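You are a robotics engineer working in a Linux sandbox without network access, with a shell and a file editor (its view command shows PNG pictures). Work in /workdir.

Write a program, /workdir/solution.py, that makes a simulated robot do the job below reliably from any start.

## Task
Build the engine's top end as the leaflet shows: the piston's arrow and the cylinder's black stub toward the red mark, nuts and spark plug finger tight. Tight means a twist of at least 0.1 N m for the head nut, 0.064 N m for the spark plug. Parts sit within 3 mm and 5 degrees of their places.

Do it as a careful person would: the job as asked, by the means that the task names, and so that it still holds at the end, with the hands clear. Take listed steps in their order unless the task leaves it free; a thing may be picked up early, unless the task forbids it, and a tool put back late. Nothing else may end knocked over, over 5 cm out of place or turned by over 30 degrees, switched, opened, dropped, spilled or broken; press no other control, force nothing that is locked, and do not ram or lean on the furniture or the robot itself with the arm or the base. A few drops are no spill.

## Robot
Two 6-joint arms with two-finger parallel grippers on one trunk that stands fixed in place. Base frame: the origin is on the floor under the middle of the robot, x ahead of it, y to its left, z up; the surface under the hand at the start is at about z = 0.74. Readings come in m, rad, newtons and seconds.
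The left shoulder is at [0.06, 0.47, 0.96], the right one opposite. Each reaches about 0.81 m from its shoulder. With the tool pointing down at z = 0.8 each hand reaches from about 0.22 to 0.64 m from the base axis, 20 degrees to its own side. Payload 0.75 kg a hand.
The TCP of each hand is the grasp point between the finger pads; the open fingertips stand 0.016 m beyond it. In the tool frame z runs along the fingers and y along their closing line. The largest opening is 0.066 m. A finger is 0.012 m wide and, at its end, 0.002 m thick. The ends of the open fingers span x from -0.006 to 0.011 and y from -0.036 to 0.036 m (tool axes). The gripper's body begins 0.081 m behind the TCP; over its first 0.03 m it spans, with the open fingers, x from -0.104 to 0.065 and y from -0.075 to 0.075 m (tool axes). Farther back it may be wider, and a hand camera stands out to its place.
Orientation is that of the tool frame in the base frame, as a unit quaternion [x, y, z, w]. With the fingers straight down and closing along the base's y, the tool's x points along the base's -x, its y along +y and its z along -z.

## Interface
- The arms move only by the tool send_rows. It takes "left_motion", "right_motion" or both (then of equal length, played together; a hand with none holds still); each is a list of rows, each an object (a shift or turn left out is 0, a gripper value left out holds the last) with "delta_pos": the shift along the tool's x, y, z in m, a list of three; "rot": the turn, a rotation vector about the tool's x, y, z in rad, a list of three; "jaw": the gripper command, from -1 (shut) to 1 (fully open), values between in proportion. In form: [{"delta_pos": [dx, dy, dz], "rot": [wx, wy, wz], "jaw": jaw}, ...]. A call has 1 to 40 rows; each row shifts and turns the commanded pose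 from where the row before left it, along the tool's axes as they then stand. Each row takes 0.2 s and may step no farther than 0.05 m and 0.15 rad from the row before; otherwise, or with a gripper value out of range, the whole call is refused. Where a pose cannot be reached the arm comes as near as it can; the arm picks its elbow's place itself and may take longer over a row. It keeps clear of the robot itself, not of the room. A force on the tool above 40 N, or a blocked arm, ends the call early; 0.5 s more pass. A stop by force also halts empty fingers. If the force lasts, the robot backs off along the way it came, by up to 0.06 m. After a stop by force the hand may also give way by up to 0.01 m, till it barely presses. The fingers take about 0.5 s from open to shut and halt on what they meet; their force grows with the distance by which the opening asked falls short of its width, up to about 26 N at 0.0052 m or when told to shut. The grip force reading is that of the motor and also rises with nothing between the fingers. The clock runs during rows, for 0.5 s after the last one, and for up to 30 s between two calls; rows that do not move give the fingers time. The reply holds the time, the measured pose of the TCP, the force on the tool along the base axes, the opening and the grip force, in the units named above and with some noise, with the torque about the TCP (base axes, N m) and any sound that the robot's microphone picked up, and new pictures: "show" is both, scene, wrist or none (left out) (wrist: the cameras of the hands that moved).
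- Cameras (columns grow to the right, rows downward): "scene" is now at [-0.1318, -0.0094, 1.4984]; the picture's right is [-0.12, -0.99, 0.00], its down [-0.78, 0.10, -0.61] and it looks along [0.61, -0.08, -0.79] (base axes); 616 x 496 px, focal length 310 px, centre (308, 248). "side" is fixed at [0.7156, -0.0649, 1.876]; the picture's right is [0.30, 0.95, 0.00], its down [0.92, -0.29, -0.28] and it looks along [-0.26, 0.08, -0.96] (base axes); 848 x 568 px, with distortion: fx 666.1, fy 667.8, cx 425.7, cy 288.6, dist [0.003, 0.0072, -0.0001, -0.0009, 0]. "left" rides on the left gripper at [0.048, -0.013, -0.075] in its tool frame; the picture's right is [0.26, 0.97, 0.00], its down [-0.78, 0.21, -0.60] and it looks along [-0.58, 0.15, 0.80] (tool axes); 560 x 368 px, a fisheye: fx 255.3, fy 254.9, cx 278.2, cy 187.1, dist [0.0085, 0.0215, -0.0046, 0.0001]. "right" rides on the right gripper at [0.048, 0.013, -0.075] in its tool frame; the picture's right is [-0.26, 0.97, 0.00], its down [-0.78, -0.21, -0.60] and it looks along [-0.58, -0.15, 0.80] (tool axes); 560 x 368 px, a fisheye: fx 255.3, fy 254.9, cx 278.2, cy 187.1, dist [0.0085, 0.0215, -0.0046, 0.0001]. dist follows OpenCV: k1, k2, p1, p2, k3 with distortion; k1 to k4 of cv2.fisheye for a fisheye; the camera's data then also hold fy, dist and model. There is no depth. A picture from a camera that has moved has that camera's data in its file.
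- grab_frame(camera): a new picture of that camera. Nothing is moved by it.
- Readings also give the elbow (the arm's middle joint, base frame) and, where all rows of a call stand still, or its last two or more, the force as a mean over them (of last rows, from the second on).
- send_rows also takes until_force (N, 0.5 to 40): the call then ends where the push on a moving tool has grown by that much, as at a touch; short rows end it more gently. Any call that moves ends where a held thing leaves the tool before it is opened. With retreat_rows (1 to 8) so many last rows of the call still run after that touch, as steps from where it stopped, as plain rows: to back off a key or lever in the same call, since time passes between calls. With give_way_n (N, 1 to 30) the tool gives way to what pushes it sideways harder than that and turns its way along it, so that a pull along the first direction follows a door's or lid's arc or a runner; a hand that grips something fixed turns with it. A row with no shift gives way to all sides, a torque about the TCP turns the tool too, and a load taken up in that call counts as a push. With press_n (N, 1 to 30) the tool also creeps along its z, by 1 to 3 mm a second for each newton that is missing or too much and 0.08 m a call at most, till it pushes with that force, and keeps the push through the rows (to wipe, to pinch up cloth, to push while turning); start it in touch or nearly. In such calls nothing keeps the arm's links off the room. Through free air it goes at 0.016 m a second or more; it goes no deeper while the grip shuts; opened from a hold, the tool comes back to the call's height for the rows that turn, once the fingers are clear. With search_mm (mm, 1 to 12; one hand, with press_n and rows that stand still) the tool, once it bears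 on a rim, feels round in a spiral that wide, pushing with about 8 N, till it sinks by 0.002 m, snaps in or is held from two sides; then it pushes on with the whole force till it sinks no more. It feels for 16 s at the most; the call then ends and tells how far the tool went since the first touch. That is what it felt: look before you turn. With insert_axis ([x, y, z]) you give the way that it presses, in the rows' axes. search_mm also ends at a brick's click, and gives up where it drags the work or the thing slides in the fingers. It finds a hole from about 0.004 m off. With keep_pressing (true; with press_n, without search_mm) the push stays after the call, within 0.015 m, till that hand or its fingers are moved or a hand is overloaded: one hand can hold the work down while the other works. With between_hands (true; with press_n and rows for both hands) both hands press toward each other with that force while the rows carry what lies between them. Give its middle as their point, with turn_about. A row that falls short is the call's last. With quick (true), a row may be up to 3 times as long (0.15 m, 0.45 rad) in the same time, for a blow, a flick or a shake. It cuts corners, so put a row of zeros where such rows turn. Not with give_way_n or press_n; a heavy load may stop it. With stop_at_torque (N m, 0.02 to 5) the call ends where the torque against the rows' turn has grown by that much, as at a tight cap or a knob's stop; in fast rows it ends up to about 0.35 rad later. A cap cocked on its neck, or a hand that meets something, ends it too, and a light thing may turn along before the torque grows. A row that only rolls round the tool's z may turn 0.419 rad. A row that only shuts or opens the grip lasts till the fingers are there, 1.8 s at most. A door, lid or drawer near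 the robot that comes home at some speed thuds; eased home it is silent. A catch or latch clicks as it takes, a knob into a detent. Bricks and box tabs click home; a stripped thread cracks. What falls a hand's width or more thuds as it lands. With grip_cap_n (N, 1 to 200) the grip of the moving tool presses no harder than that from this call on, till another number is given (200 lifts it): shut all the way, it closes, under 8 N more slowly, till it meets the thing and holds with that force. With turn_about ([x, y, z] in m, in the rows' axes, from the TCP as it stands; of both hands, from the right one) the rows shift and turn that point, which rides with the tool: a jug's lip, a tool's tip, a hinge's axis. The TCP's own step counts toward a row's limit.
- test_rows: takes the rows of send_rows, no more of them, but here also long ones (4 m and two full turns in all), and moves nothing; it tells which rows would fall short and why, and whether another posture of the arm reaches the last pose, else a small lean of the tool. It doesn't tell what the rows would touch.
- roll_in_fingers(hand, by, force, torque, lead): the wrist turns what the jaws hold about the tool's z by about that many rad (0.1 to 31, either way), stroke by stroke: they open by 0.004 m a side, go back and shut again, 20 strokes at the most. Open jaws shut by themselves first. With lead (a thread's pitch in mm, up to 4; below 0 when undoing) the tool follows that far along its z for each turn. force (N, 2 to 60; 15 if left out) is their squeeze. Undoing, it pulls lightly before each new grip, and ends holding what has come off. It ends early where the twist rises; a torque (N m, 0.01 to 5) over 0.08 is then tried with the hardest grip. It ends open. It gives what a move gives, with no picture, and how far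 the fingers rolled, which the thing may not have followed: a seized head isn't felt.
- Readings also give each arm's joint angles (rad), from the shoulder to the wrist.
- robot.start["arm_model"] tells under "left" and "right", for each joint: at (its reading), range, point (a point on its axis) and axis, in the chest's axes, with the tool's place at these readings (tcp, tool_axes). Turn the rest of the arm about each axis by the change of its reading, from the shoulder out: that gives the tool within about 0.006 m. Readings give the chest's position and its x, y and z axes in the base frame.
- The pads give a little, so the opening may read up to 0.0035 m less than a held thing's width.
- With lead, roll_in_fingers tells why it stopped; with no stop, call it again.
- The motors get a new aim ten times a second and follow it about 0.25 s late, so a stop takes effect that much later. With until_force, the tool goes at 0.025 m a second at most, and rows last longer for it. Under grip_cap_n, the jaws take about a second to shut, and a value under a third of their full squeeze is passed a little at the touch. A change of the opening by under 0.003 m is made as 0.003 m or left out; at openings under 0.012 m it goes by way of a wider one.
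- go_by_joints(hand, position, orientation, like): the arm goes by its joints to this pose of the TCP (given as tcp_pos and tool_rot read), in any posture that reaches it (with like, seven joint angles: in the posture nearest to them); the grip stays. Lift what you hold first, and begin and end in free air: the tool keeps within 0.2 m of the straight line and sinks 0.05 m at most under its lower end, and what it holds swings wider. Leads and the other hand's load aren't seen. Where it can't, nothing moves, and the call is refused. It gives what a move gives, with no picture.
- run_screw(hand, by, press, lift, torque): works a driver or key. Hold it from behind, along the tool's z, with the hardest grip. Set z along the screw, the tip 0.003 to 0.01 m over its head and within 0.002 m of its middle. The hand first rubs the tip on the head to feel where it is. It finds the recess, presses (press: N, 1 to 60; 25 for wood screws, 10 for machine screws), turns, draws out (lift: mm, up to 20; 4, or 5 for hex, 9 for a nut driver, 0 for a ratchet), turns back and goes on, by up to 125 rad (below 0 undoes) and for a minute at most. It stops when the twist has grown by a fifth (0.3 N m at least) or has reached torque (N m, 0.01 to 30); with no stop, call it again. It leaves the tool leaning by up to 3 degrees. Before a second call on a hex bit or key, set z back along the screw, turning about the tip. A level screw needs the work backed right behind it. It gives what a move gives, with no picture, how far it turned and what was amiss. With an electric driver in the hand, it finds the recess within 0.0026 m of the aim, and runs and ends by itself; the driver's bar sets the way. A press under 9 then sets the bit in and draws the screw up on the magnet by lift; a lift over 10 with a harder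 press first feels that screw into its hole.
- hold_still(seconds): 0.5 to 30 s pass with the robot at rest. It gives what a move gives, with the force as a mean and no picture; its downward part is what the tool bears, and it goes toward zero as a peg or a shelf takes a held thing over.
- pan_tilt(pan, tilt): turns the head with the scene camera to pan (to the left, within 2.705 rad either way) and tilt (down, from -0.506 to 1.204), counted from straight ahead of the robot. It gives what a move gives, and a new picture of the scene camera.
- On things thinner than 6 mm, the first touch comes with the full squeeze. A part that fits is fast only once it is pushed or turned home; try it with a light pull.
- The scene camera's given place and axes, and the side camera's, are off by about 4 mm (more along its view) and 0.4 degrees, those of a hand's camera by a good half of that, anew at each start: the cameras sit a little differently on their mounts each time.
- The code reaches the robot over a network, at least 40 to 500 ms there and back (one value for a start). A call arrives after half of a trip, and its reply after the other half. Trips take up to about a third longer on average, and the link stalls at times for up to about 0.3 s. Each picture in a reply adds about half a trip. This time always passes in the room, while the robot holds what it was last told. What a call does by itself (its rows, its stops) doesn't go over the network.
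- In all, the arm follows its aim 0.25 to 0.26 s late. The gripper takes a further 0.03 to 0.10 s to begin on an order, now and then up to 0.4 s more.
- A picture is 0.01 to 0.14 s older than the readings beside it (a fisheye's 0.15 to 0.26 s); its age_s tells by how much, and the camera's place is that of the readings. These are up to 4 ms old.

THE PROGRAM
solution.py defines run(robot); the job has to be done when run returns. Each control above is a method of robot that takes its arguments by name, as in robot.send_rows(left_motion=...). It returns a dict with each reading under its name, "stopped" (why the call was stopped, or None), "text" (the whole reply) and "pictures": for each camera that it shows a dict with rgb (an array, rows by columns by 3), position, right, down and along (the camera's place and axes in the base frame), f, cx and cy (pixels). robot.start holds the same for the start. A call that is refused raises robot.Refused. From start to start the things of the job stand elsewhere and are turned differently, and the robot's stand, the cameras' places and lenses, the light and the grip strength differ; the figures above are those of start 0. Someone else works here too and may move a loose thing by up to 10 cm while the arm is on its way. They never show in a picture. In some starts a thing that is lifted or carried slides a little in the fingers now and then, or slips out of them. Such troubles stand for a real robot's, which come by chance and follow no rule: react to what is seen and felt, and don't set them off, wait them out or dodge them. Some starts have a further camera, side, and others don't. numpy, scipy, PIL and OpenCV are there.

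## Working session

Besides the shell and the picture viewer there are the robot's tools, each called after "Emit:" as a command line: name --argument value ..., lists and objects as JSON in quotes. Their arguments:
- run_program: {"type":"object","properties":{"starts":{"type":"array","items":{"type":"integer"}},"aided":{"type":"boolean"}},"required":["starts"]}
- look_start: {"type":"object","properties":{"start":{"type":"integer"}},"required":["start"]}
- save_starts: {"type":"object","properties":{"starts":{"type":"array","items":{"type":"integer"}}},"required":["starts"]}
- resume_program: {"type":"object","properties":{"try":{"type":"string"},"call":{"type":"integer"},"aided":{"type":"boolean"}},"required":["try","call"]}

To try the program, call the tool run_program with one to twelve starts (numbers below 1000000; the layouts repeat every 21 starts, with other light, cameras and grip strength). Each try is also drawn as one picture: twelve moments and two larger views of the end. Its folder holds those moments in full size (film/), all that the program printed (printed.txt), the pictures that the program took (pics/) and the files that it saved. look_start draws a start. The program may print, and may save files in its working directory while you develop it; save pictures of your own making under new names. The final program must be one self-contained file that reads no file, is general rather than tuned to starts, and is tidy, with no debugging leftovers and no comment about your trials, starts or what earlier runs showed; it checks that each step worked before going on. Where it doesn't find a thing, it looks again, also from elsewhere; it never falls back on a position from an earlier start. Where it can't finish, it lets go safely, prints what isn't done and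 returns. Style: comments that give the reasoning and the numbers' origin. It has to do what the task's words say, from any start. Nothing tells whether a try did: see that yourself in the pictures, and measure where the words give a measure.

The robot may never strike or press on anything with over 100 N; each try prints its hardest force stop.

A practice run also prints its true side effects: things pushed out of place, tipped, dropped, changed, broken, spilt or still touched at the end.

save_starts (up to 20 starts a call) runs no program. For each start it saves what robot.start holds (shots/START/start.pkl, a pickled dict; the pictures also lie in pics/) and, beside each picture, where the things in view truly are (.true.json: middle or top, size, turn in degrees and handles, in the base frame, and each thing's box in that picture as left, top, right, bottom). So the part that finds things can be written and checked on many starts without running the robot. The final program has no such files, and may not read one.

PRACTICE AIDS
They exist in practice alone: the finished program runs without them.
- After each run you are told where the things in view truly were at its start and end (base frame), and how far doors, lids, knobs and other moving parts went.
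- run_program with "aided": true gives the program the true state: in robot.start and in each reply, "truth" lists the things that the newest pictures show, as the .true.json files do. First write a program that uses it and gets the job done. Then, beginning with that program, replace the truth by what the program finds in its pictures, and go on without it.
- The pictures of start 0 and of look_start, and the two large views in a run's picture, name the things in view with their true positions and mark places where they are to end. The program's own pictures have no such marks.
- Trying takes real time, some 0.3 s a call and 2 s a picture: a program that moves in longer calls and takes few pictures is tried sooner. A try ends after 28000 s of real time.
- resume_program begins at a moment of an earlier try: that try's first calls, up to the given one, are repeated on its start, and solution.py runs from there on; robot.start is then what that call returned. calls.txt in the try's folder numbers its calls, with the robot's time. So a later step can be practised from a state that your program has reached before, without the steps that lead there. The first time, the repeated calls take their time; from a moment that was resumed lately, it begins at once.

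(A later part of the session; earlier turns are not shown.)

Emit:
run_program --starts '[13,9]' --aided true

```text
start 13: the program ran to its end; ended at 1306 s after 463 calls; force stops 0; side effects: none; picture: runs/012_start13/film.png
truly, at the start (base frame, m): piston middle [0.537, 0.071, 0.757], turned 78.0 degrees; wrist pin middle [0.405, 0.183, 0.766], turned -95.0 degrees; green base gasket middle [0.412, 0.303, 0.763], turned -95.0 degrees; finned cylinder middle [0.318, 0.032, 0.767], turned 98.0 degrees; copper head gasket middle [0.468, -0.221, 0.763], turned -80.0 degrees; cylinder head middle [0.31, -0.155, 0.751], turned 102.0 degrees; head nut middle [0.369, -0.267, 0.748], turned -37.0 degrees; head nut middle [0.374, -0.166, 0.748], turned 30.0 degrees; head nut middle [0.465, -0.419, 0.748], turned 0.0 degrees; head nut middle [0.287, -0.466, 0.748], turned 121.0 degrees; spark plug middle [0.592, -0.402, 0.748], turned -66.0 degrees; head parts board middle [0.532, -0.27, 0.753], turned -80.0 degrees; piston parts board middle [0.462, 0.238, 0.752], turned -95.0 degrees
truly, at the end (base frame, m): piston middle [0.537, 0.071, 0.757], turned 78.0 degrees; wrist pin middle [0.405, 0.183, 0.766], turned -95.0 degrees; green base gasket middle [0.412, 0.303, 0.763], turned -95.0 degrees; finned cylinder middle [0.318, 0.032, 0.767], turned 98.0 degrees; copper head gasket middle [0.468, -0.221, 0.763], turned -80.0 degrees; cylinder head middle [0.31, -0.155, 0.751], turned 102.0 degrees; head nut middle [0.369, -0.267, 0.748], turned -37.0 degrees; head nut middle [0.374, -0.166, 0.748], turned 30.0 degrees; head nut middle [0.465, -0.419, 0.748], turned 0.0 degrees; head nut middle [0.287, -0.466, 0.748], turned 121.0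 degrees; spark plug middle [0.592, -0.402, 0.748], turned -66.0 degrees; head parts board middle [0.532, -0.27, 0.753], turned -80.0 degrees; lid middle [0.878, -0.345, 0.893], turned -80.0 degrees; brake cleaner can middle [0.878, -0.345, 0.821], turned -80.0 degrees; piston parts board middle [0.462, 0.238, 0.752], turned -95.0 degrees; top end leaflet middle [0.705, 0.114, 0.873], turned -86.0 degrees
0 A [4, 1, 5, 1, 3, 1] rms lat 0.65 1.15  z 1.70 1.30  max 1.0
0 B [3, 5, 4, 6, 5, 6] rms lat 0.71 0.74  z 1.92 2.13  max 1.1
0 C [5, 3, 6, 6, 6, 6] rms lat 3.46 3.27  z 2.63 1.97  max 5.2
0 D [5, 6, 3, 4, 3, 6] rms lat 0.72 1.07  z 2.47 1.14  max 1.1
1 A [4, 5, 1, 5, 5, 1] rms lat 0.79 0.73  z 0.87 0.52  max 1.2
1 B [2, 2, 1, 1, 1, 2] rms lat 0.56 0.80  z 0.75 1.03  max 0.8
1 C [1, 2, 5, 2, 6, 2] rms lat 0.79 0.89  z 0.49 0.76  max 1.1
1 D [4, 1, 1, 1, 6, 4] rms lat 0.60 0.85  z 0.39 0.35  max 1.1
2 A [5, 3, 3, 1, 1, 3] rms lat 1.12 0.85  z 2.38 1.56  max 2.0
2 B [2, 3, 1, 3, 5, 6] rms lat 0.72 0.51  z 0.50 0.64  max 1.1
2 C [2, 5, 2, 4, 2, 6] rms lat 0.78 0.68  z 0.87 1.14  max 1.2
2 D [6, 1, 1, 5, 3, 2] rms lat 0.84 1.00  z 0.88 0.91  max 1.3
 463 1306 END cpu 3.872

start 9: the program ran to its end; ended at 1283 s after 462 calls; force stops 0; side effects: none; picture: runs/012_start9/film.png
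truly, at the start (base frame, m): piston middle [0.524, 0.259, 0.767], turned -165.0 degrees; wrist pin middle [0.398, 0.16, 0.766], turned -85.0 degrees; green base gasket middle [0.385, 0.28, 0.763], turned -85.0 degrees; finned cylinder middle [0.33, 0.047, 0.767], turned 57.0 degrees; copper head gasket middle [0.393, -0.24, 0.763], turned -90.0 degrees; cylinder head middle [0.352, -0.427, 0.759], turned 155.0 degrees; head nut middle [0.554, -0.48, 0.748], turned -142.0 degrees; head nut middle [0.502, -0.093, 0.756], turned -39.0 degrees; head nut middle [0.578, -0.336, 0.748], turned -132.0 degrees; head nut middle [0.362, -0.123, 0.748], turned 53.0 degrees; spark plug middle [0.538, -0.386, 0.758], turned 172.0 degrees; head parts board middle [0.448, -0.3, 0.753], turned -90.0 degrees; piston parts board middle [0.445, 0.225, 0.752], turned -85.0 degrees
truly, at the end (base frame, m): piston middle [0.524, 0.259, 0.767], turned -165.0 degrees; wrist pin middle [0.398, 0.16, 0.766], turned -85.0 degrees; green base gasket middle [0.385, 0.28, 0.763], turned -85.0 degrees; finned cylinder middle [0.33, 0.047, 0.767], turned 57.0 degrees; copper head gasket middle [0.393, -0.24, 0.763], turned -90.0 degrees; cylinder head middle [0.352, -0.427, 0.759], turned 155.0 degrees; head nut middle [0.554, -0.48, 0.748], turned -142.0 degrees; head nut middle [0.502, -0.093, 0.756], turned -39.0 degrees; head nut middle [0.578, -0.336, 0.748], turned -132.0 degrees; head nut middle [0.362, -0.123, 0.748], turned 53.0 degrees; spark plug middle [0.538, -0.386, 0.758], turned 172.0 degrees; head parts board middle [0.448, -0.3, 0.753], turned -90.0 degrees; lid middle [0.878, -0.345, 0.893], turned -80.0 degrees; brake cleaner can middle [0.878, -0.345, 0.821], turned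 -80.0 degrees; piston parts board middle [0.445, 0.225, 0.752], turned -85.0 degrees; top end leaflet middle [0.735, 0.159, 0.873], turned -72.0 degrees
0 A [5, 1, 1, 5, 1, 2] rms lat 1.03 1.05  z 1.65 1.52  max 1.6
0 B [4, 1, 4, 1, 4, 4] rms lat 0.49 0.54  z 1.20 0.64  max 0.7
0 C [1, 4, 6, 3, 1, 6] rms lat 1.38 1.54  z 1.35 1.33  max 2.9
0 D [6, 6, 4, 1, 6, 4] rms lat 1.72 1.33  z 0.52 0.99  max 2.8
1 A [2, 2, 1, 5, 5, 5] rms lat 0.70 0.79  z 0.57 0.67  max 1.1
1 B [6, 1, 1, 2, 4, 2] rms lat 0.63 1.13  z 0.60 0.77  max 0.8
1 C [2, 4, 3, 4, 5, 4] rms lat 0.74 0.96  z 0.53 0.53  max 1.0
1 D [2, 3, 4, 1, 1, 1] rms lat 1.04 1.06  z 0.30 0.74  max 1.5
2 A [5, 5, 1, 5, 3, 4] rms lat 0.68 0.97  z 1.26 1.67  max 1.1
2 B [4, 1, 2, 4, 2, 3] rms lat 0.52 0.66  z 1.16 0.87  max 0.7
2 C [1, 3, 6, 6, 5, 6] rms lat 0.98 0.80  z 1.46 0.93  max 1.4
2 D [4, 2, 6, 5, 6, 2] rms lat 0.69 0.63  z 1.01 0.83  max 1.5
 462 1283 END cpu 3.826
```

```bash
cd /workdir; wc -l src/* dev/*.py dev/*.sh; cat dev/build.sh; cat src/a_geom.py src/b_shape.py
```

```text
   125 src/a_geom.py
   113 src/b_shape.py
   208 src/c_view.py
   193 src/d_parts.py
    74 src/e_arm.py
    83 src/f_belief.py
   138 src/g_motion.py
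   260 src/h_rig.py
    79 src/k_find.py
   213 src/m_handle.py
   282 src/p_job.py
    59 dev/base.py
    35 dev/cam.py
    18 dev/closeups.py
    11 dev/fing0.py
    36 dev/fing1.py
    31 dev/fing2.py
    45 dev/fing3.py
    36 dev/fit_eng.py
    61 dev/fit_parts.py
    33 dev/fitnut.py
     9 dev/fr.py
     8 dev/fr2.py
   103 dev/harness.py
    23 dev/kin.py
    39 dev/kinerr.py
    39 dev/m_resp.py
    31 dev/main.py
    15 dev/mont.py
    35 dev/ov.py
    19 dev/plan.py
    15 dev/rect.py
    12 dev/sends.py
    10 dev/summ.py
    33 dev/t1.py
     7 dev/t2.py
    17 dev/tau.py
    13 dev/tau2.py
    10 dev/tau3.py
    14 dev/top.py
     6 dev/v.py
    43 dev/xlib.py
     6 dev/build.sh
  2640 total
#!/bin/bash
# usage: build.sh "step step ..." [run snapname]
cd /workdir; cat src/[a-y]_*.py dev/harness.py ${MAIN:-dev/main.py} > solution.py
echo "TODO='$1'.split()" >> solution.py
if [ -n "$2" ]; then f=$(ls runs/$2/snap_$3_*.b64); n=${f##*_}; n=${n%.b64}; echo "RESUME=('$(cat $f)',$n)" >> solution.py; echo resume $2 call $n; fi
python -m py_compile solution.py && wc -l solution.py
from functools import lru_cache

import cv2
import numpy as np
from scipy.sparse.csgraph import dijkstra
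from scipy.spatial.transform import Rotation

MM = 1e-3
DEG = np.pi / 180
X, Y, Z = np.eye(3)


# ----------------------------------------------------------------------------------------------
# Poses are 4 x 4 matrices.  A small change of pose is a six-vector (shift, turn) in the pose's
# own axes, and the doubt about a pose is the covariance of such a vector.
# ----------------------------------------------------------------------------------------------

def turn(v):
    return Rotation.from_rotvec(v).as_matrix()


def turn_of(R):
    return Rotation.from_matrix(R).as_rotvec()


def skew(v):
    return np.array([[0, -v[2], v[1]], [v[2], 0, -v[0]], [-v[1], v[0], 0]])


def about(axis, angle):
    """The turn by an angle, or the turns by many, about a unit axis."""
    angle, K = np.asarray(angle, float)[..., None, None], skew(axis)
    return np.eye(3) + np.sin(angle) * K + (1 - np.cos(angle)) * (K @ K)


def rx(angle):
    return about(X, angle)


def ry(angle):
    return about(Y, angle)


def rz(angle):
    return about(Z, angle)


def pose(p=(0, 0, 0), R=np.eye(3)):
    T = np.zeros(np.broadcast_shapes(np.shape(p)[:-1], R.shape[:-2]) + (4, 4))
    T[..., :3, :3], T[..., :3, 3], T[..., 3, 3] = R, p, 1
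    return T


def inv(T):
    back = T[..., :3, :3].swapaxes(-1, -2)
    return pose(-(back @ T[..., :3, 3:])[..., 0], back)


def carry(T, points):
    if T.ndim == 2:
        return np.asarray(points) @ T[:3, :3].T + T[:3, 3]
    return points @ T[:, :3, :3].swapaxes(1, 2) + T[:, None, :3, 3]


def shifted(T, by):
    return pose(T[..., :3, 3] + by, T[..., :3, :3])


def nudged(T, change):
    return T @ pose(change[:3], turn(change[3:]))


def change_between(A, B):
    D = inv(A) @ B
    return np.r_[D[:3, 3], turn_of(D[:3, :3])]


def adjoint(T):
    """Takes a small change given in the axes of T to the axes in which T itself is given."""
    A = np.zeros((6, 6))
    A[:3, :3] = A[3:, 3:] = T[:3, :3]
    A[:3, 3:] = skew(T[:3, 3]) @ T[:3, :3]
    return A


def doubt(mm, deg):
    return np.diag(np.r_[np.ones(3) * mm * MM, np.ones(3) * deg * DEG] ** 2)


def doubt_at(cov, T):
    """The doubt that a pose passes on to the frame T which rides on it."""
    A = adjoint(inv(T))
    return A @ cov @ A.T


def between(A, B, share):
    """The pose that lies this share of the way from A to B."""
    step = turn_of(A[:3, :3].T @ B[:3, :3])
    return pose(A[:3, 3] + share * (B[:3, 3] - A[:3, 3]), A[:3, :3] @ turn(share * step))


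def unit(v):
    return v / (np.linalg.norm(v, axis=-1, keepdims=True) + 1e-12)


def norm(v):
    return float(np.linalg.norm(v))


def angle_between(a, b):
    return float(np.arccos(np.clip(unit(a) @ unit(b), -1, 1)))


def wrap(a, period=2 * np.pi):
    return (a + period / 2) % period - period / 2


def heading(v):
    return float(np.arctan2(v[1], v[0]))


def swing(a, b):
    """The least turn that takes direction a to direction b."""
    return turn(unit(np.cross(a, b)) * angle_between(a, b))


# ----------------------------------------------------------------------------------------------
# Shapes: unions of convex prisms, with lines drawn on their faces.  Sizes are given in mm.
# ----------------------------------------------------------------------------------------------

def ring(d, n=40, at=(0, 0), phase=0.0):
    a = phase + np.arange(n) * 2 * np.pi / n
    return np.c_[np.cos(a), np.sin(a)] * d / 2 + at


def hexagon(flats):
    """Corners on the x axis, so two of the flats face along y."""
    return ring(flats / np.cos(np.pi / 6), 6)


def box(lx, ly, r=0.0, at=(0, 0)):
    signs = np.array([[1, 1], [-1, 1], [-1, -1], [1, -1]])
    arcs = []
    for k, s in enumerate(signs):
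        a = (k + np.linspace(0, 1, 7 if r else 1)) * np.pi / 2
        arcs.append(s * [lx / 2 - r, ly / 2 - r] + r * np.c_[np.cos(a), np.sin(a)])
    return np.vstack(arcs) + at


ALONG_X = pose(R=ry(np.pi / 2))
ALONG_Y = pose(R=rx(-np.pi / 2))


class Shape:
    """Holds points along all edges, each with its direction and the normals of its two faces."""

    def __init__(self):
        self.pieces, self.solids = [], []

    def _line(self, a, b, face_a, face_b, frame, solid, smooth=False, dark=0):
        n = max(1, round(norm(b - a) / 0.7))
        R = frame[:3, :3]
        points = (a + (b - a) * ((np.arange(n) + 0.5) / n)[:, None]) @ R.T + frame[:3, 3]
        same = np.r_[R @ (b - a) / n * MM, R @ face_a, R @ face_b, solid, smooth, dark]
        self.pieces.append(np.c_[points * MM, np.tile(same, (n, 1))])

    def block(self, low, top, frame=np.eye(4), edges='tbs', dark=0):
        """A convex solid between two loops of corners.  `edges` names those to look for: top,
        bottom, sides, and with 'o' only where they are the solid's outline."""
        middle = np.vstack([low, top]).mean(0)

        def outward(normals, anchors):
            return unit(normals) * np.sign((normals * (anchors - middle)).sum(-1, keepdims=True))

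        sides = outward(np.cross(np.roll(low, -1, 0) - low, top - low), low)
        caps = [outward(np.cross(v, np.roll(v, -1, 0)).sum(0), v[0]) for v in (top, low)]
        me = len(self.solids)
        for level, cap, letter in zip((top, low), caps, 'tb'):
            if letter in edges:
                for a, b, side in zip(level, np.roll(level, -1, 0), sides):
                    self._line(a, b, cap, side, frame, me, 'o' in edges, dark * (letter == 't'))
        if 's' in edges:
            for a, b, left, right in zip(low, top, np.roll(sides, 1, 0), sides):
                self._line(a, b, left, right, frame, me, 'o' in edges or left @ right > 0.8)
        few = slice(None, None, len(low) // 12 if len(low) > 30 else 1)
        normals = np.vstack([sides[few], *caps]) @ frame[:3, :3].T
        anchors = carry(frame, np.vstack([low[few], top[:1], low[:1]])) * MM
        corners = carry(frame, np.vstack([low[few], top[few]])) * MM
        self.solids.append((normals, (normals * anchors).sum(1), corners))
        return self

    def prism(self, outline, z0, z1, frame=np.eye(4), edges='tbs', taper=1.0, dark=0):
        """An outline drawn out from z0 to z1; `taper` scales its top end."""
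        middle = outline.mean(0)
        low = np.c_[outline, np.full(len(outline), z0)]
        top = np.c_[middle + (outline - middle) * taper, np.full(len(outline), z1)]
        return self.block(low, top, frame, edges, dark)

    def mark(self, outline, z, frame=np.eye(4), dark=1):
        """A hole's rim or a drawing on the last prism; dark: 1 if darker inside, -1 if lighter."""
        points = np.c_[outline, np.full(len(outline), z)]
        for a, b in zip(points, np.roll(points, -1, 0)):
            self._line(a, b, Z, Z, frame, len(self.solids) - 1, dark=dark)
        return self

    def done(self):
        rows = np.vstack([np.zeros((0, 15)), *self.pieces])
        self.point, self.step = rows[:, 0:3], rows[:, 3:6]
        self.face_a, self.face_b = rows[:, 6:9], rows[:, 9:12]
        self.solid, self.smooth, self.dark = rows[:, 12].astype(int), rows[:, 13] > 0, rows[:, 14]
        self.corners = np.vstack([c for _, _, c in self.solids])
        self.low, self.high = self.corners.min(0), self.corners.max(0)
        self.middle, self.radius = (self.low + self.high) / 2, norm(self.high - self.low) / 2
        return self

    def hides(self, eye, points, grow, own=None):
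        """Which points lie behind or in the shape (grown by `grow`), seen from `eye`."""
        hidden = np.zeros(len(points), bool)
        rays = points - eye
        for k, (normals, offsets, _) in enumerate(self.solids):
            rate = rays @ normals.T
            rate[np.abs(rate) < 1e-12] = 1e-12
            t = (offsets + grow - normals @ eye) / rate
            enter = np.where(rate < 0, t, 0.0).max(1)
            leave = np.where(rate > 0, t, 1.0).min(1)
            hit = enter < leave
            hidden |= hit if own is None else hit & (own != k)
        return hidden

    def distance(self, points, limit):
        """Distance of points from the shape, up to a limit.  It comes out too small beside the
        shape's edges, which errs to safety."""
        found = np.full(len(points), limit)
        for normals, offsets, corners in self.solids:
            near = np.flatnonzero(((points > corners.min(0) - limit)
                                   & (points < corners.max(0) + limit)).all(1))
            found[near] = np.minimum(found[near], (points[near] @ normals.T - offsets).max(1))
        return found
```

```bash
cd /workdir; cat src/c_view.py src/d_parts.py
```

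```text
# ----------------------------------------------------------------------------------------------
# Pictures, and the fitting of a shape's edges to them.  Poses here are in the camera's frame.
# ----------------------------------------------------------------------------------------------

EDGE_CONTRAST = 5.0     # grey levels per pixel at which an edge counts half; grain stays below 2
DIRECTIONS = 8


def sample(image, uv):
    uv = uv.astype(np.float32)
    flat = uv.reshape(-1, uv.shape[-2], 2)
    out = cv2.remap(image, flat[..., 0], flat[..., 1], cv2.INTER_LINEAR)
    return out.reshape(uv.shape[:-1] + image.shape[2:])


class View:
    def __init__(self, picture):
        self.rgb = np.asarray(picture['rgb'], np.uint8)
        u, _, vt = np.linalg.svd(np.array([picture[k] for k in ('right', 'down', 'along')]).T)
        self.told = pose(picture['position'], u @ vt)
        self.T = self.told
        self.f = np.array([picture['f'], picture.get('fy', picture['f'])], float)
        self.c = np.array([picture['cx'], picture['cy']], float) - 0.5
        self.fisheye = picture.get('model') == 'fisheye'
        self.k = np.asarray(picture['dist'], float)[:4] if self.fisheye else np.zeros(4)
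        self.height, self.width = self.rgb.shape[:2]
        self.soft = cv2.GaussianBlur(self.rgb.astype(np.float32), (0, 0), 0.6)
        # Brass is as bright as the table but holds less blue, so yellowness is a fourth channel.
        green, blue = self.soft[..., 1], self.soft[..., 2]
        self.yellow = (green - blue) / (green + blue + 30)
        channels = np.dstack([self.soft, 300 * cv2.GaussianBlur(self.yellow, (0, 0), 0.5)]) * 1.1
        self.gx = cv2.Scharr(channels, -1, 1, 0, scale=1 / 32)
        self.gy = cv2.Scharr(channels, -1, 0, 1, scale=1 / 32)
        self.clear = np.zeros((self.height, self.width), np.uint8)
        self.clear[3:-3, 3:-3] = 1
        if self.fisheye:
            # The lens blacks out the corners, from about 1.1 rad off its axis.
            v, u = np.mgrid[:self.height, :self.width]
            self.clear[np.hypot(u - self.c[0], v - self.c[1]) > 1.06 * self.f[0]] = 0
        self.covers = []
        self._maps = {}

    def _bend(self, angle):
        a2, k = angle * angle, self.k
        return 1 + a2 * (k[0] + a2 * (k[1] + a2 * (k[2] + a2 * k[3])))

    def pixel(self, points):
        if not self.fisheye:
            return points[..., :2] / np.maximum(points[..., 2:], 1e-3) * self.f + self.c
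        r = np.hypot(points[..., 0], points[..., 1]) + 1e-12
        angle = np.minimum(np.arctan2(r, points[..., 2]), 1.6)
        return points[..., :2] * (angle * self._bend(angle) / r)[..., None] * self.f + self.c

    def ray(self, uv):
        xy = (np.asarray(uv, float) - self.c) / self.f
        if not self.fisheye:
            return unit(np.concatenate([xy, np.ones_like(xy[..., :1])], -1))
        r = np.linalg.norm(xy, axis=-1, keepdims=True) + 1e-12
        angle = r
        for _ in range(6):
            angle = r / self._bend(angle)
        return np.concatenate([xy * np.sin(angle) / r, np.cos(angle)], -1)

    def project(self, points):
        """Pixels of points of the base frame."""
        return self.pixel(carry(inv(self.T), points))

    def on_level(self, uv, z):
        """Where the rays of these pixels meet the height z."""
        rays = self.ray(uv) @ self.T[:3, :3].T
        reach = (z - self.T[2, 3]) / np.minimum(rays[..., 2], -1e-3)
        return self.T[:3, 3] + rays * reach[..., None]

    def shows(self, uv):
        u = np.clip(np.rint(uv[..., 0]).astype(int), 0, self.width - 1)
        v = np.clip(np.rint(uv[..., 1]).astype(int), 0, self.height - 1)
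        return self.clear[v, u] > 0

    def keep_covers_near(self, middle, radius):
        """Forgets the covers that can't hide anything of this ball."""
        def near(shape, T):
            centre = carry(T, shape.middle)
            share = np.clip(centre @ middle / (middle @ middle), 0, 1)
            return norm(centre - share * middle) < shape.radius + radius * share + 0.01
        self.covers = [cover for cover in self.covers if near(*cover)]

    def edges(self, shape, T, spacing=3.0):
        """The shape's edge points in sight: their numbers, pixels and normals in the picture."""
        eye = inv(T)[:3, 3]
        to_eye = unit(eye - shape.point)
        a, b = (to_eye * shape.face_a).sum(1), (to_eye * shape.face_b).sum(1)
        i = np.flatnonzero(np.where(shape.smooth, a * b < 0, np.maximum(a, b) > 0.08))
        uv = self.pixel(carry(T, shape.point[i]))
        along = self.pixel(carry(T, shape.point[i] + shape.step[i])) - uv
        length = np.linalg.norm(along, axis=1)
        keep = (np.diff(np.cumsum(length) // spacing, prepend=-1) > 0) & self.shows(uv)
        i, uv, along = i[keep], uv[keep], unit(along[keep])
        keep = ~shape.hides(eye, shape.point[i], -0.15 * MM, shape.solid[i])
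        for other, where in self.covers:
            back = inv(where)
            keep &= ~other.hides(back[:3, 3], carry(back @ T, shape.point[i]), 0.0)
        # An outline runs anticlockwise, so on a face in sight this normal points out of it.
        return i[keep], uv[keep], np.c_[-along[keep, 1], along[keep, 0]]

    def strength(self, uv, normal, dark):
        """How strong an edge with this normal is at these pixels (one row for each normal)."""
        gx, gy = sample(self.gx, uv), sample(self.gy, uv)
        nx, ny = normal[:, 0, None, None], normal[:, 1, None, None]
        across, along = gx * nx + gy * ny, gy * nx - gx * ny
        power = np.sqrt((across ** 2).mean(-1)) - 0.7 * np.sqrt((along ** 2).mean(-1))
        wrong_way = across[..., :3].sum(-1) * dark[:, None] < 0
        return np.maximum(power, 0) * np.where(wrong_way, 0.25, 1.0)

    def direction_maps(self, spread):
        """For each of eight normals: how good an edge lies within `spread` pixels (0 to 1)."""
        if spread not in self._maps:
            xx, yy = (self.gx ** 2).mean(2), (self.gy ** 2).mean(2)
            xy = (self.gx * self.gy).mean(2)
            maps = []
            for a in np.arange(DIRECTIONS) * np.pi / DIRECTIONS:
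                c, s = np.cos(a), np.sin(a)
                across = np.maximum(c * c * xx + 2 * c * s * xy + s * s * yy, 0)
                power = np.sqrt(across) - 1.2 * np.sqrt(np.maximum(xx + yy - across, 0))
                power = np.maximum(power, 0) ** 2
                good = (power / (power + EDGE_CONTRAST ** 2)).astype(np.float32)
                if spread:
                    good = cv2.dilate(good, np.ones((2 * spread + 1,) * 2, np.uint8))
                good = cv2.GaussianBlur(good, (0, 0), 0.5 + spread / 2)
                maps.append(np.where(self.clear > 0, good, 0.25))
            self._maps[spread] = np.array(maps, np.float32)
        return self._maps[spread]

    def scan(self, shape, guesses, reach, spread=1, points=160):
        """Slides each guessed pose over the picture by up to `reach` pixels; the best come first."""
        maps = self.direction_maps(spread)
        line = np.arange(-(reach // (spread + 1)), reach // (spread + 1) + 1) * (spread + 1)
        du, dv = (g.ravel().astype(int) for g in np.meshgrid(line, line))
        found = []
        for T in guesses:
            _, uv, normal = self.edges(shape, T, 2.0)
            if len(uv) < 8:
                continue
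            few = slice(None, None, len(uv) // points + 1)
            uv, normal = np.rint(uv[few]).astype(int), normal[few]
            k = np.rint(np.arctan2(normal[:, 1], normal[:, 0]) / np.pi * DIRECTIONS).astype(int)
            score = maps[(k % DIRECTIONS)[:, None], np.clip(uv[:, 1:] + dv, 0, self.height - 1),
                         np.clip(uv[:, :1] + du, 0, self.width - 1)].mean(0)
            best = np.argmax(score)
            middle = uv.mean(0)
            R = swing(self.ray(middle), self.ray(middle + [du[best], dv[best]]))
            found.append((float(score[best]), pose(R=R) @ T))
        return sorted(found, key=lambda f: -f[0])

    def match(self, shape, T, width, spacing=3.0):
        """For each edge point: where, along its normal, the picture's edge lies, and how surely.

        All edges within three widths are weighed by contrast and nearness, against a constant
        that stands for "no edge here"; so clutter and hidden stretches pull little.
        """
        i, uv, normal = self.edges(shape, T, spacing)
        if len(i) < 6:
            return None
        offsets = np.arange(-np.ceil(3 * width + 1), np.ceil(3 * width + 1) + 0.1, 1.0)
        grid = uv[:, None] + normal[:, None] * offsets[:, None]
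        g = self.strength(grid, normal, shape.dark[i]) * self.shows(grid)
        before, peak, after = g[:, :-2], g[:, 1:-1], g[:, 2:]
        is_peak = (peak > before) & (peak >= after)
        at = offsets[1:-1] + 0.5 * (before - after) / np.minimum(before - 2 * peak + after, -1e-6)
        at = np.where(is_peak, at, 0.0)
        good = is_peak * peak ** 2 / (peak ** 2 + EDGE_CONTRAST ** 2)
        weight = good * np.exp(-0.5 * (at / width) ** 2)
        total = weight.sum(1)
        return i, normal, (weight * at).sum(1) / (total + 1e-9), total / (total + 0.15), total

    def slopes(self, points, normal, T):
        """How far edge points move along their normals for each of the six changes of T."""
        q = carry(T, points)
        uv = self.pixel(q)
        J = np.stack([((self.pixel(q + 1e-5 * axis) - uv) * normal).sum(1) * 1e5
                      for axis in T[:3, :3].T], 1)
        return np.c_[J, np.cross(points, J)]

    def fit(self, shape, T, cov, prior=None, width=3.0):
        """Draws the pose T onto the picture's edges, held by `cov` to `prior` (or to T)."""
        prior = T if prior is None else prior
        hold = np.linalg.inv(cov)
        widths = [w for w in (5.0, 4.0, 3.0, 2.3, 1.7, 1.3, 1.0) if w <= width] + [0.8] * 3
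        for w in widths:
            found = self.match(shape, T, w)
            if found is None:
                return Fit(prior, cov, 0.0, 0)
            i, normal, miss, weight, total = found
            J = self.slopes(shape.point[i], normal, T)
            # Neighbours along an edge share their error, so each counts as good to a pixel only.
            info = J.T @ (J * weight[:, None]) / max(w, 1.0) ** 2
            pull = J.T @ (weight * miss) / max(w, 1.0) ** 2
            T = nudged(T, np.linalg.solve(info + hold, pull + hold @ change_between(T, prior)))
        return Fit(T, np.linalg.inv(info + hold), float(np.minimum(total, 1).mean()), len(i))


class Fit:
    """A fitted pose with its doubt; `score` is the share of its `count` edge points that match."""

    def __init__(self, T, cov, score, count):
        self.T, self.cov, self.score, self.count = T, cov, score, count
        self.surprise, self.good = 0.0, False


# ----------------------------------------------------------------------------------------------
# The work.  All sizes were measured in the hands' pictures, in mm.  The engine's frame stands on
# the table under the middle of its plate, with x toward the red mark.  A part's frame is that
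# which it has on the engine, with the origin in the middle of its underside.
# ----------------------------------------------------------------------------------------------

TABLE = 0.74
PLATE, BOARD = 8.0, 10.0                    # thickness of the engine's plate and of a parts board
DECK, EYE, STUD_TOP = 92.2, 125.3, 172.8    # heights of the deck, the rod's eye and the studs' ends
STUDS = [(26.0 * a, 20.5 * b) for a in (1, -1) for b in (1, -1)]
SHEET = 1.2                                 # thickness of a gasket
PIN_HOLE = 16.0                             # height of the pin's hole in the piston
OUTLINE = box(80, 58, 6.6)                  # shared by the deck, the gaskets, cylinder and head
UNDER = pose(R=rx(np.pi))
DOWN = np.diag([-1.0, 1, -1])               # the tool with its fingers down, closing along y


def pierced(shape, z, hole, dark):
    for stud in STUDS:
        shape.mark(ring(hole, 24, stud), z, dark=dark)
    return shape


def engine_shape():
    s = Shape().prism(box(190, 140), 0, PLATE, edges='tbo', dark=1)
    s.mark(np.array([[61.7, -22.9], [91, 0], [61.7, 22.9]]), 8.2, dark=0)
    for a, b in np.sign(STUDS):
        s.mark(ring(16.5, 24, (83 * a, 58 * b)), 9.3, dark=-1)
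    s.prism(box(104, 46), PLATE, 22, edges='')
    s.prism(ring(80, 12), -29, 29, pose((0, 0, 48)) @ ALONG_Y, edges='')
    s.prism(ring(30, 12), -39, 39, pose((0, 0, 48)) @ ALONG_Y, edges='')
    s.prism(ring(13, 12), -54, 54, pose((0, 0, 48)) @ ALONG_Y, edges='')
    s.prism(box(80.4, 58.3, 6.8), 45, DECK, edges='t', dark=-1).mark(ring(36.3), DECK)
    for stud in STUDS:
        s.prism(ring(7.2, 32, stud), DECK, STUD_TOP - 2, edges='s')
        s.prism(ring(7.2, 32, stud), STUD_TOP - 2, STUD_TOP, edges='tso', taper=0.65)
    eye = pose((0, 0, EYE)) @ ALONG_Y
    s.prism(ring(17.2), -6, 6, eye).mark(ring(11.3), 6, eye, 0).mark(ring(11.3), 6, eye @ UNDER, 0)
    return s.prism(box(10.2, 5.8), DECK, EYE - 8, edges='s').done()


def gasket_shape(bore):
    s = Shape().prism(OUTLINE, 0, SHEET, edges='t').mark(ring(bore), SHEET, dark=0)
    return pierced(s, SHEET, 8.8, 0).done()


def piston_shape():
    s = Shape().prism(ring(35.4), 0, 31.6, edges='bs')
    for side in (ALONG_Y, inv(ALONG_Y)):
        s.mark(ring(10.4, 24), 17.3, pose((0, 0, PIN_HOLE)) @ side)
    s.prism(ring(35.4), 31.6, 34, edges='tbs', taper=0.92)
    arrow = [(13, 0), (1.7, 8), (1.7, 2.5), (-11.4, 2.5), (-11.4, -2.5), (1.7, -2.5), (1.7, -8)]
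    return s.mark(np.array(arrow), 34).done()


def pin_shape():
    """Unlike the other parts it has its origin in its middle, and its axis along x."""
    s = Shape().prism(ring(9.9, 32), -14.4, 14.4, ALONG_X, edges='s')
    for end in (ALONG_X, inv(ALONG_X)):
        s.prism(ring(9.9, 32), 14.4, 16, end, edges='tbso', taper=0.66).mark(ring(5.3, 24), 16, end)
    return s.done()


def cylinder_shape():
    s = pierced(Shape().prism(OUTLINE, 0, 54).mark(ring(35.5), 54), 54, 8.4, 1)
    return s.prism(ring(21, 24), 40, 50, pose((0, 0, 20.5)) @ ALONG_X, edges='ts').done()


def head_shape():
    s = pierced(Shape().prism(OUTLINE, 0, 14), 14, 8.4, 1)
    s.prism(ring(22.2), 14, 20.5).mark(ring(10.4), 20.5)
    for x in (-26, 26):
        for y in (-6.9, 0, 6.9):
            s.prism(box(25.5, 1.4, at=(x, y)), 14, 22.2, edges='tso')
    return s.done()


def nut_shape():
    s = Shape().prism(ring(16.6, 32), 0, 1, edges='bso').mark(ring(7.8, 24), 0, UNDER)
    s.prism(ring(16.6, 32), 1, 3.2, edges='', taper=0.78).prism(hexagon(12.8), 2.9, 15.4)
    return s.prism(hexagon(12.8), 15.4, 16, edges='', taper=0.87).mark(hexagon(7.5), 16).done()


def plug_shape():
    s = Shape().prism(ring(9.4, 24), 0, 10.2, edges='bs').prism(ring(15.2, 24), 10.2, 15.6, edges='bs')
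    s.prism(hexagon(16), 15.6, 26.8).prism(ring(13, 24), 26.8, 52.8, edges='ts', taper=0.82)
    return s.prism(ring(4, 24), 52.8, 62, edges='tso').done()


def board_shape(pin_rest):
    """A parts board with the two blocks under its gasket, and the pin's rest or the plug's ring."""
    s = Shape().prism(box(230, 210), 0, BOARD, edges='t')
    for x in (-90, -30):
        s.prism(box(12, 36, at=(x, -55)), BOARD, 22, edges='')
    if pin_rest:
        return s.prism(box(14, 18, at=(60, -52)), BOARD, 22, edges='').done()
    return s.prism(ring(22, 12, (60, 55)), BOARD, 26, edges='').done()


ENGINE, PIN_BOARD, PLUG_BOARD = engine_shape(), board_shape(True), board_shape(False)


# The hand, in the tool's frame.  The fingers' inner faces lean, so that they pinch at their tips.
FINGER = np.array([[8.39, 16.46], [-1.54, 16.13], [-25.8, -51], [19.7, -41]])       # x and z
KNUCKLE = np.array([[19, -37], [-26, -45], [-28.5, -52], [-19, -80], [18, -80], [26, -52]])
TIP = np.array([3.4, 0, 16.3]) * MM
FULL_OPENING = 0.066


def finger_faces(z):
    """How far a finger's inner and outer face stand off the half opening, at this z."""
    return -0.035 + 0.101 * (17 - z), 1.42 + 0.446 * (17 - z)


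@lru_cache(maxsize=32)
def hand_shape(opening_mm):
    s = Shape()
    for side in (-1, 1):
        for outline, faces, edges in ((FINGER, finger_faces(FINGER[:, 1]), 'tbso'),
                                      (KNUCKLE, np.outer([6.5, 26], np.ones(6)), '')):
            s.block(*(np.c_[outline[:, 0], side * (opening_mm / 2 + y), outline[:, 1]]
                      for y in faces), edges=edges)
    s.prism(box(56, 150), -112, -81, edges='').prism(box(60, 64), -225, -112, edges='')
    s.prism(box(76, 46, at=(-66, 0)), -135, -81, edges='')
    return s.prism(box(30, 50, at=(50, 0)), -115, -81, edges='').done()


def hand_balls():
    """Balls (x, y, z, radius, finger) that fill the hand; finger is -1 or 1, and 0 for its body."""
    balls = []
    for z in (16, 14, 11.5, 8.5, 5, 1, -4, -10, -17, -25, -34):
        inner, outer = finger_faces(z)
        x0, x1 = (np.interp(-z, -FINGER[k, 1], FINGER[k, 0]) for k in ([1, 2], [0, 3]))
        r = (outer - inner) / 2
        row = [(x, inner + r, min(z, 16.3 - r), r) for x in np.linspace(x0 + r, x1 - r, 4 if z > 0 else 3)]
        row += [(x, inner, z, 0) for x in (x0, x1)]
        balls += [(x, side * y, z, r, side) for x, y, z, r in row for side in (-1, 1)]
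    balls += [(x, side * 16, z, 12, side) for x in (-16, 0, 15) for z in (-49, -68) for side in (-1, 1)]
    balls += [(x, y, -97, 17, 0) for x in (-12, 12) for y in (-60, -36, -12, 12, 36, 60)]
    balls += [(x, y, -100, 19, 0) for x in (-87, -66) for y in (-8, 8)]
    balls += [(-80, 0, -120, 22, 0), (-45, 0, -118, 16, 0), (42, 0, -108, 16, 0)]
    balls += [(53, y, -84, 14, 0) for y in (-13, 13)]
    balls += [(0, 0, z, 36, 0) for z in (-138, -168, -200)]
    return np.array(balls, float) * [MM, MM, MM, MM, 1]


HAND_BALLS = hand_balls()


def grips(points, azimuths, pitches, bite, width, cost=0.0):
    """Grips in a part's frame: fingers down on a point, pitched about their closing line, then
    turned about the part's z.  The fingertips go `bite` mm beyond the point."""
    pad = pose(bite * MM * Z - TIP)
    return [(pose(np.array(point) * MM, rz(a * DEG) @ ry(-p * DEG) @ DOWN) @ pad, width * MM, cost)
            for point in points for a in azimuths for p in pitches]


class Kind:
    """What is known of a kind of part: its shape, the turns that leave it the same, the force in N
    to hold it with, and its grips (tool pose, width between the fingers, and how poor it is)."""

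    def __init__(self, name, shape, turns, squeeze, *grips):
        self.name, self.shape, self.turns, self.squeeze = name, shape, pose(R=turns), squeeze
        self.grips, self.widths, self.costs = map(np.array, zip(*sum(grips, [])))
        self.openings = np.minimum(self.widths + 0.014, FULL_OPENING)
        points = np.vstack([shape.corners, shape.point])
        self.skin = points[np.unique(np.rint(points / 0.012), axis=0, return_index=True)[1]]


def folds(count):
    return rz(np.arange(count) * 2 * np.pi / count)


PITCHES, ALL_PITCHES = range(-35, 56, 5), range(-130, 131, 10)
SHEET_GRIPS = [grips([(x, 0, SHEET / 2)], (0, 180), PITCHES, 4, 58, (x / 20) ** 2) for x in (-24, -12, 0, 12, 24)]
BASE_GASKET = Kind('base gasket', gasket_shape(37.8), folds(2), 10, *SHEET_GRIPS)
HEAD_GASKET = Kind('head gasket', gasket_shape(36.5), folds(2), 10, *SHEET_GRIPS)
PISTON = Kind('piston', piston_shape(), folds(1), 200, grips([(0, 0, 26.5)], range(0, 360, 10), PITCHES, 2.5, 35.4))
PIN = Kind('pin', pin_shape(), np.vstack(folds(2)[:, None] @ rx(np.arange(0, 360, 15) * DEG)), 200,
           grips([(-10.5, 0, 0), (10.5, 0, 0)], (0, 180), PITCHES, 3, 10))
CYLINDER = Kind('cylinder', cylinder_shape(), folds(1), 200,
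                grips([(0, 0, 45)], (0, 180), PITCHES, 10, 58),
                grips([(-28.9, 0, 47), (28.9, 0, 47)], (90, 270), PITCHES, 4, 22.2, 3.0))
HEAD = Kind('head', head_shape(), folds(2), 200,
            *(grips([(x, 0, 9)], (0, 180), PITCHES, 3, 58, (x / 10) ** 2) for x in (-10, 0, 10)),
            grips([(0, 0, 19.5)], (-40, -25, 25, 40, 140, 155, 205, 220), PITCHES, 0, 22.2, 3.0))
NUT = Kind('nut', nut_shape(), folds(6), 200,
           grips([(0, 0, 11)], range(0, 360, 60), ALL_PITCHES, 2, 13),
           grips([(0, 0, 10)], range(30, 360, 60), ALL_PITCHES, 2, 15, 2.0))
PLUG = Kind('plug', plug_shape(), folds(6), 200,
            grips([(0, 0, 22)], range(0, 360, 60), ALL_PITCHES, 2.5, 16),
            grips([(0, 0, 22)], range(30, 360, 60), ALL_PITCHES, 2.5, 18.5, 2.0))
```

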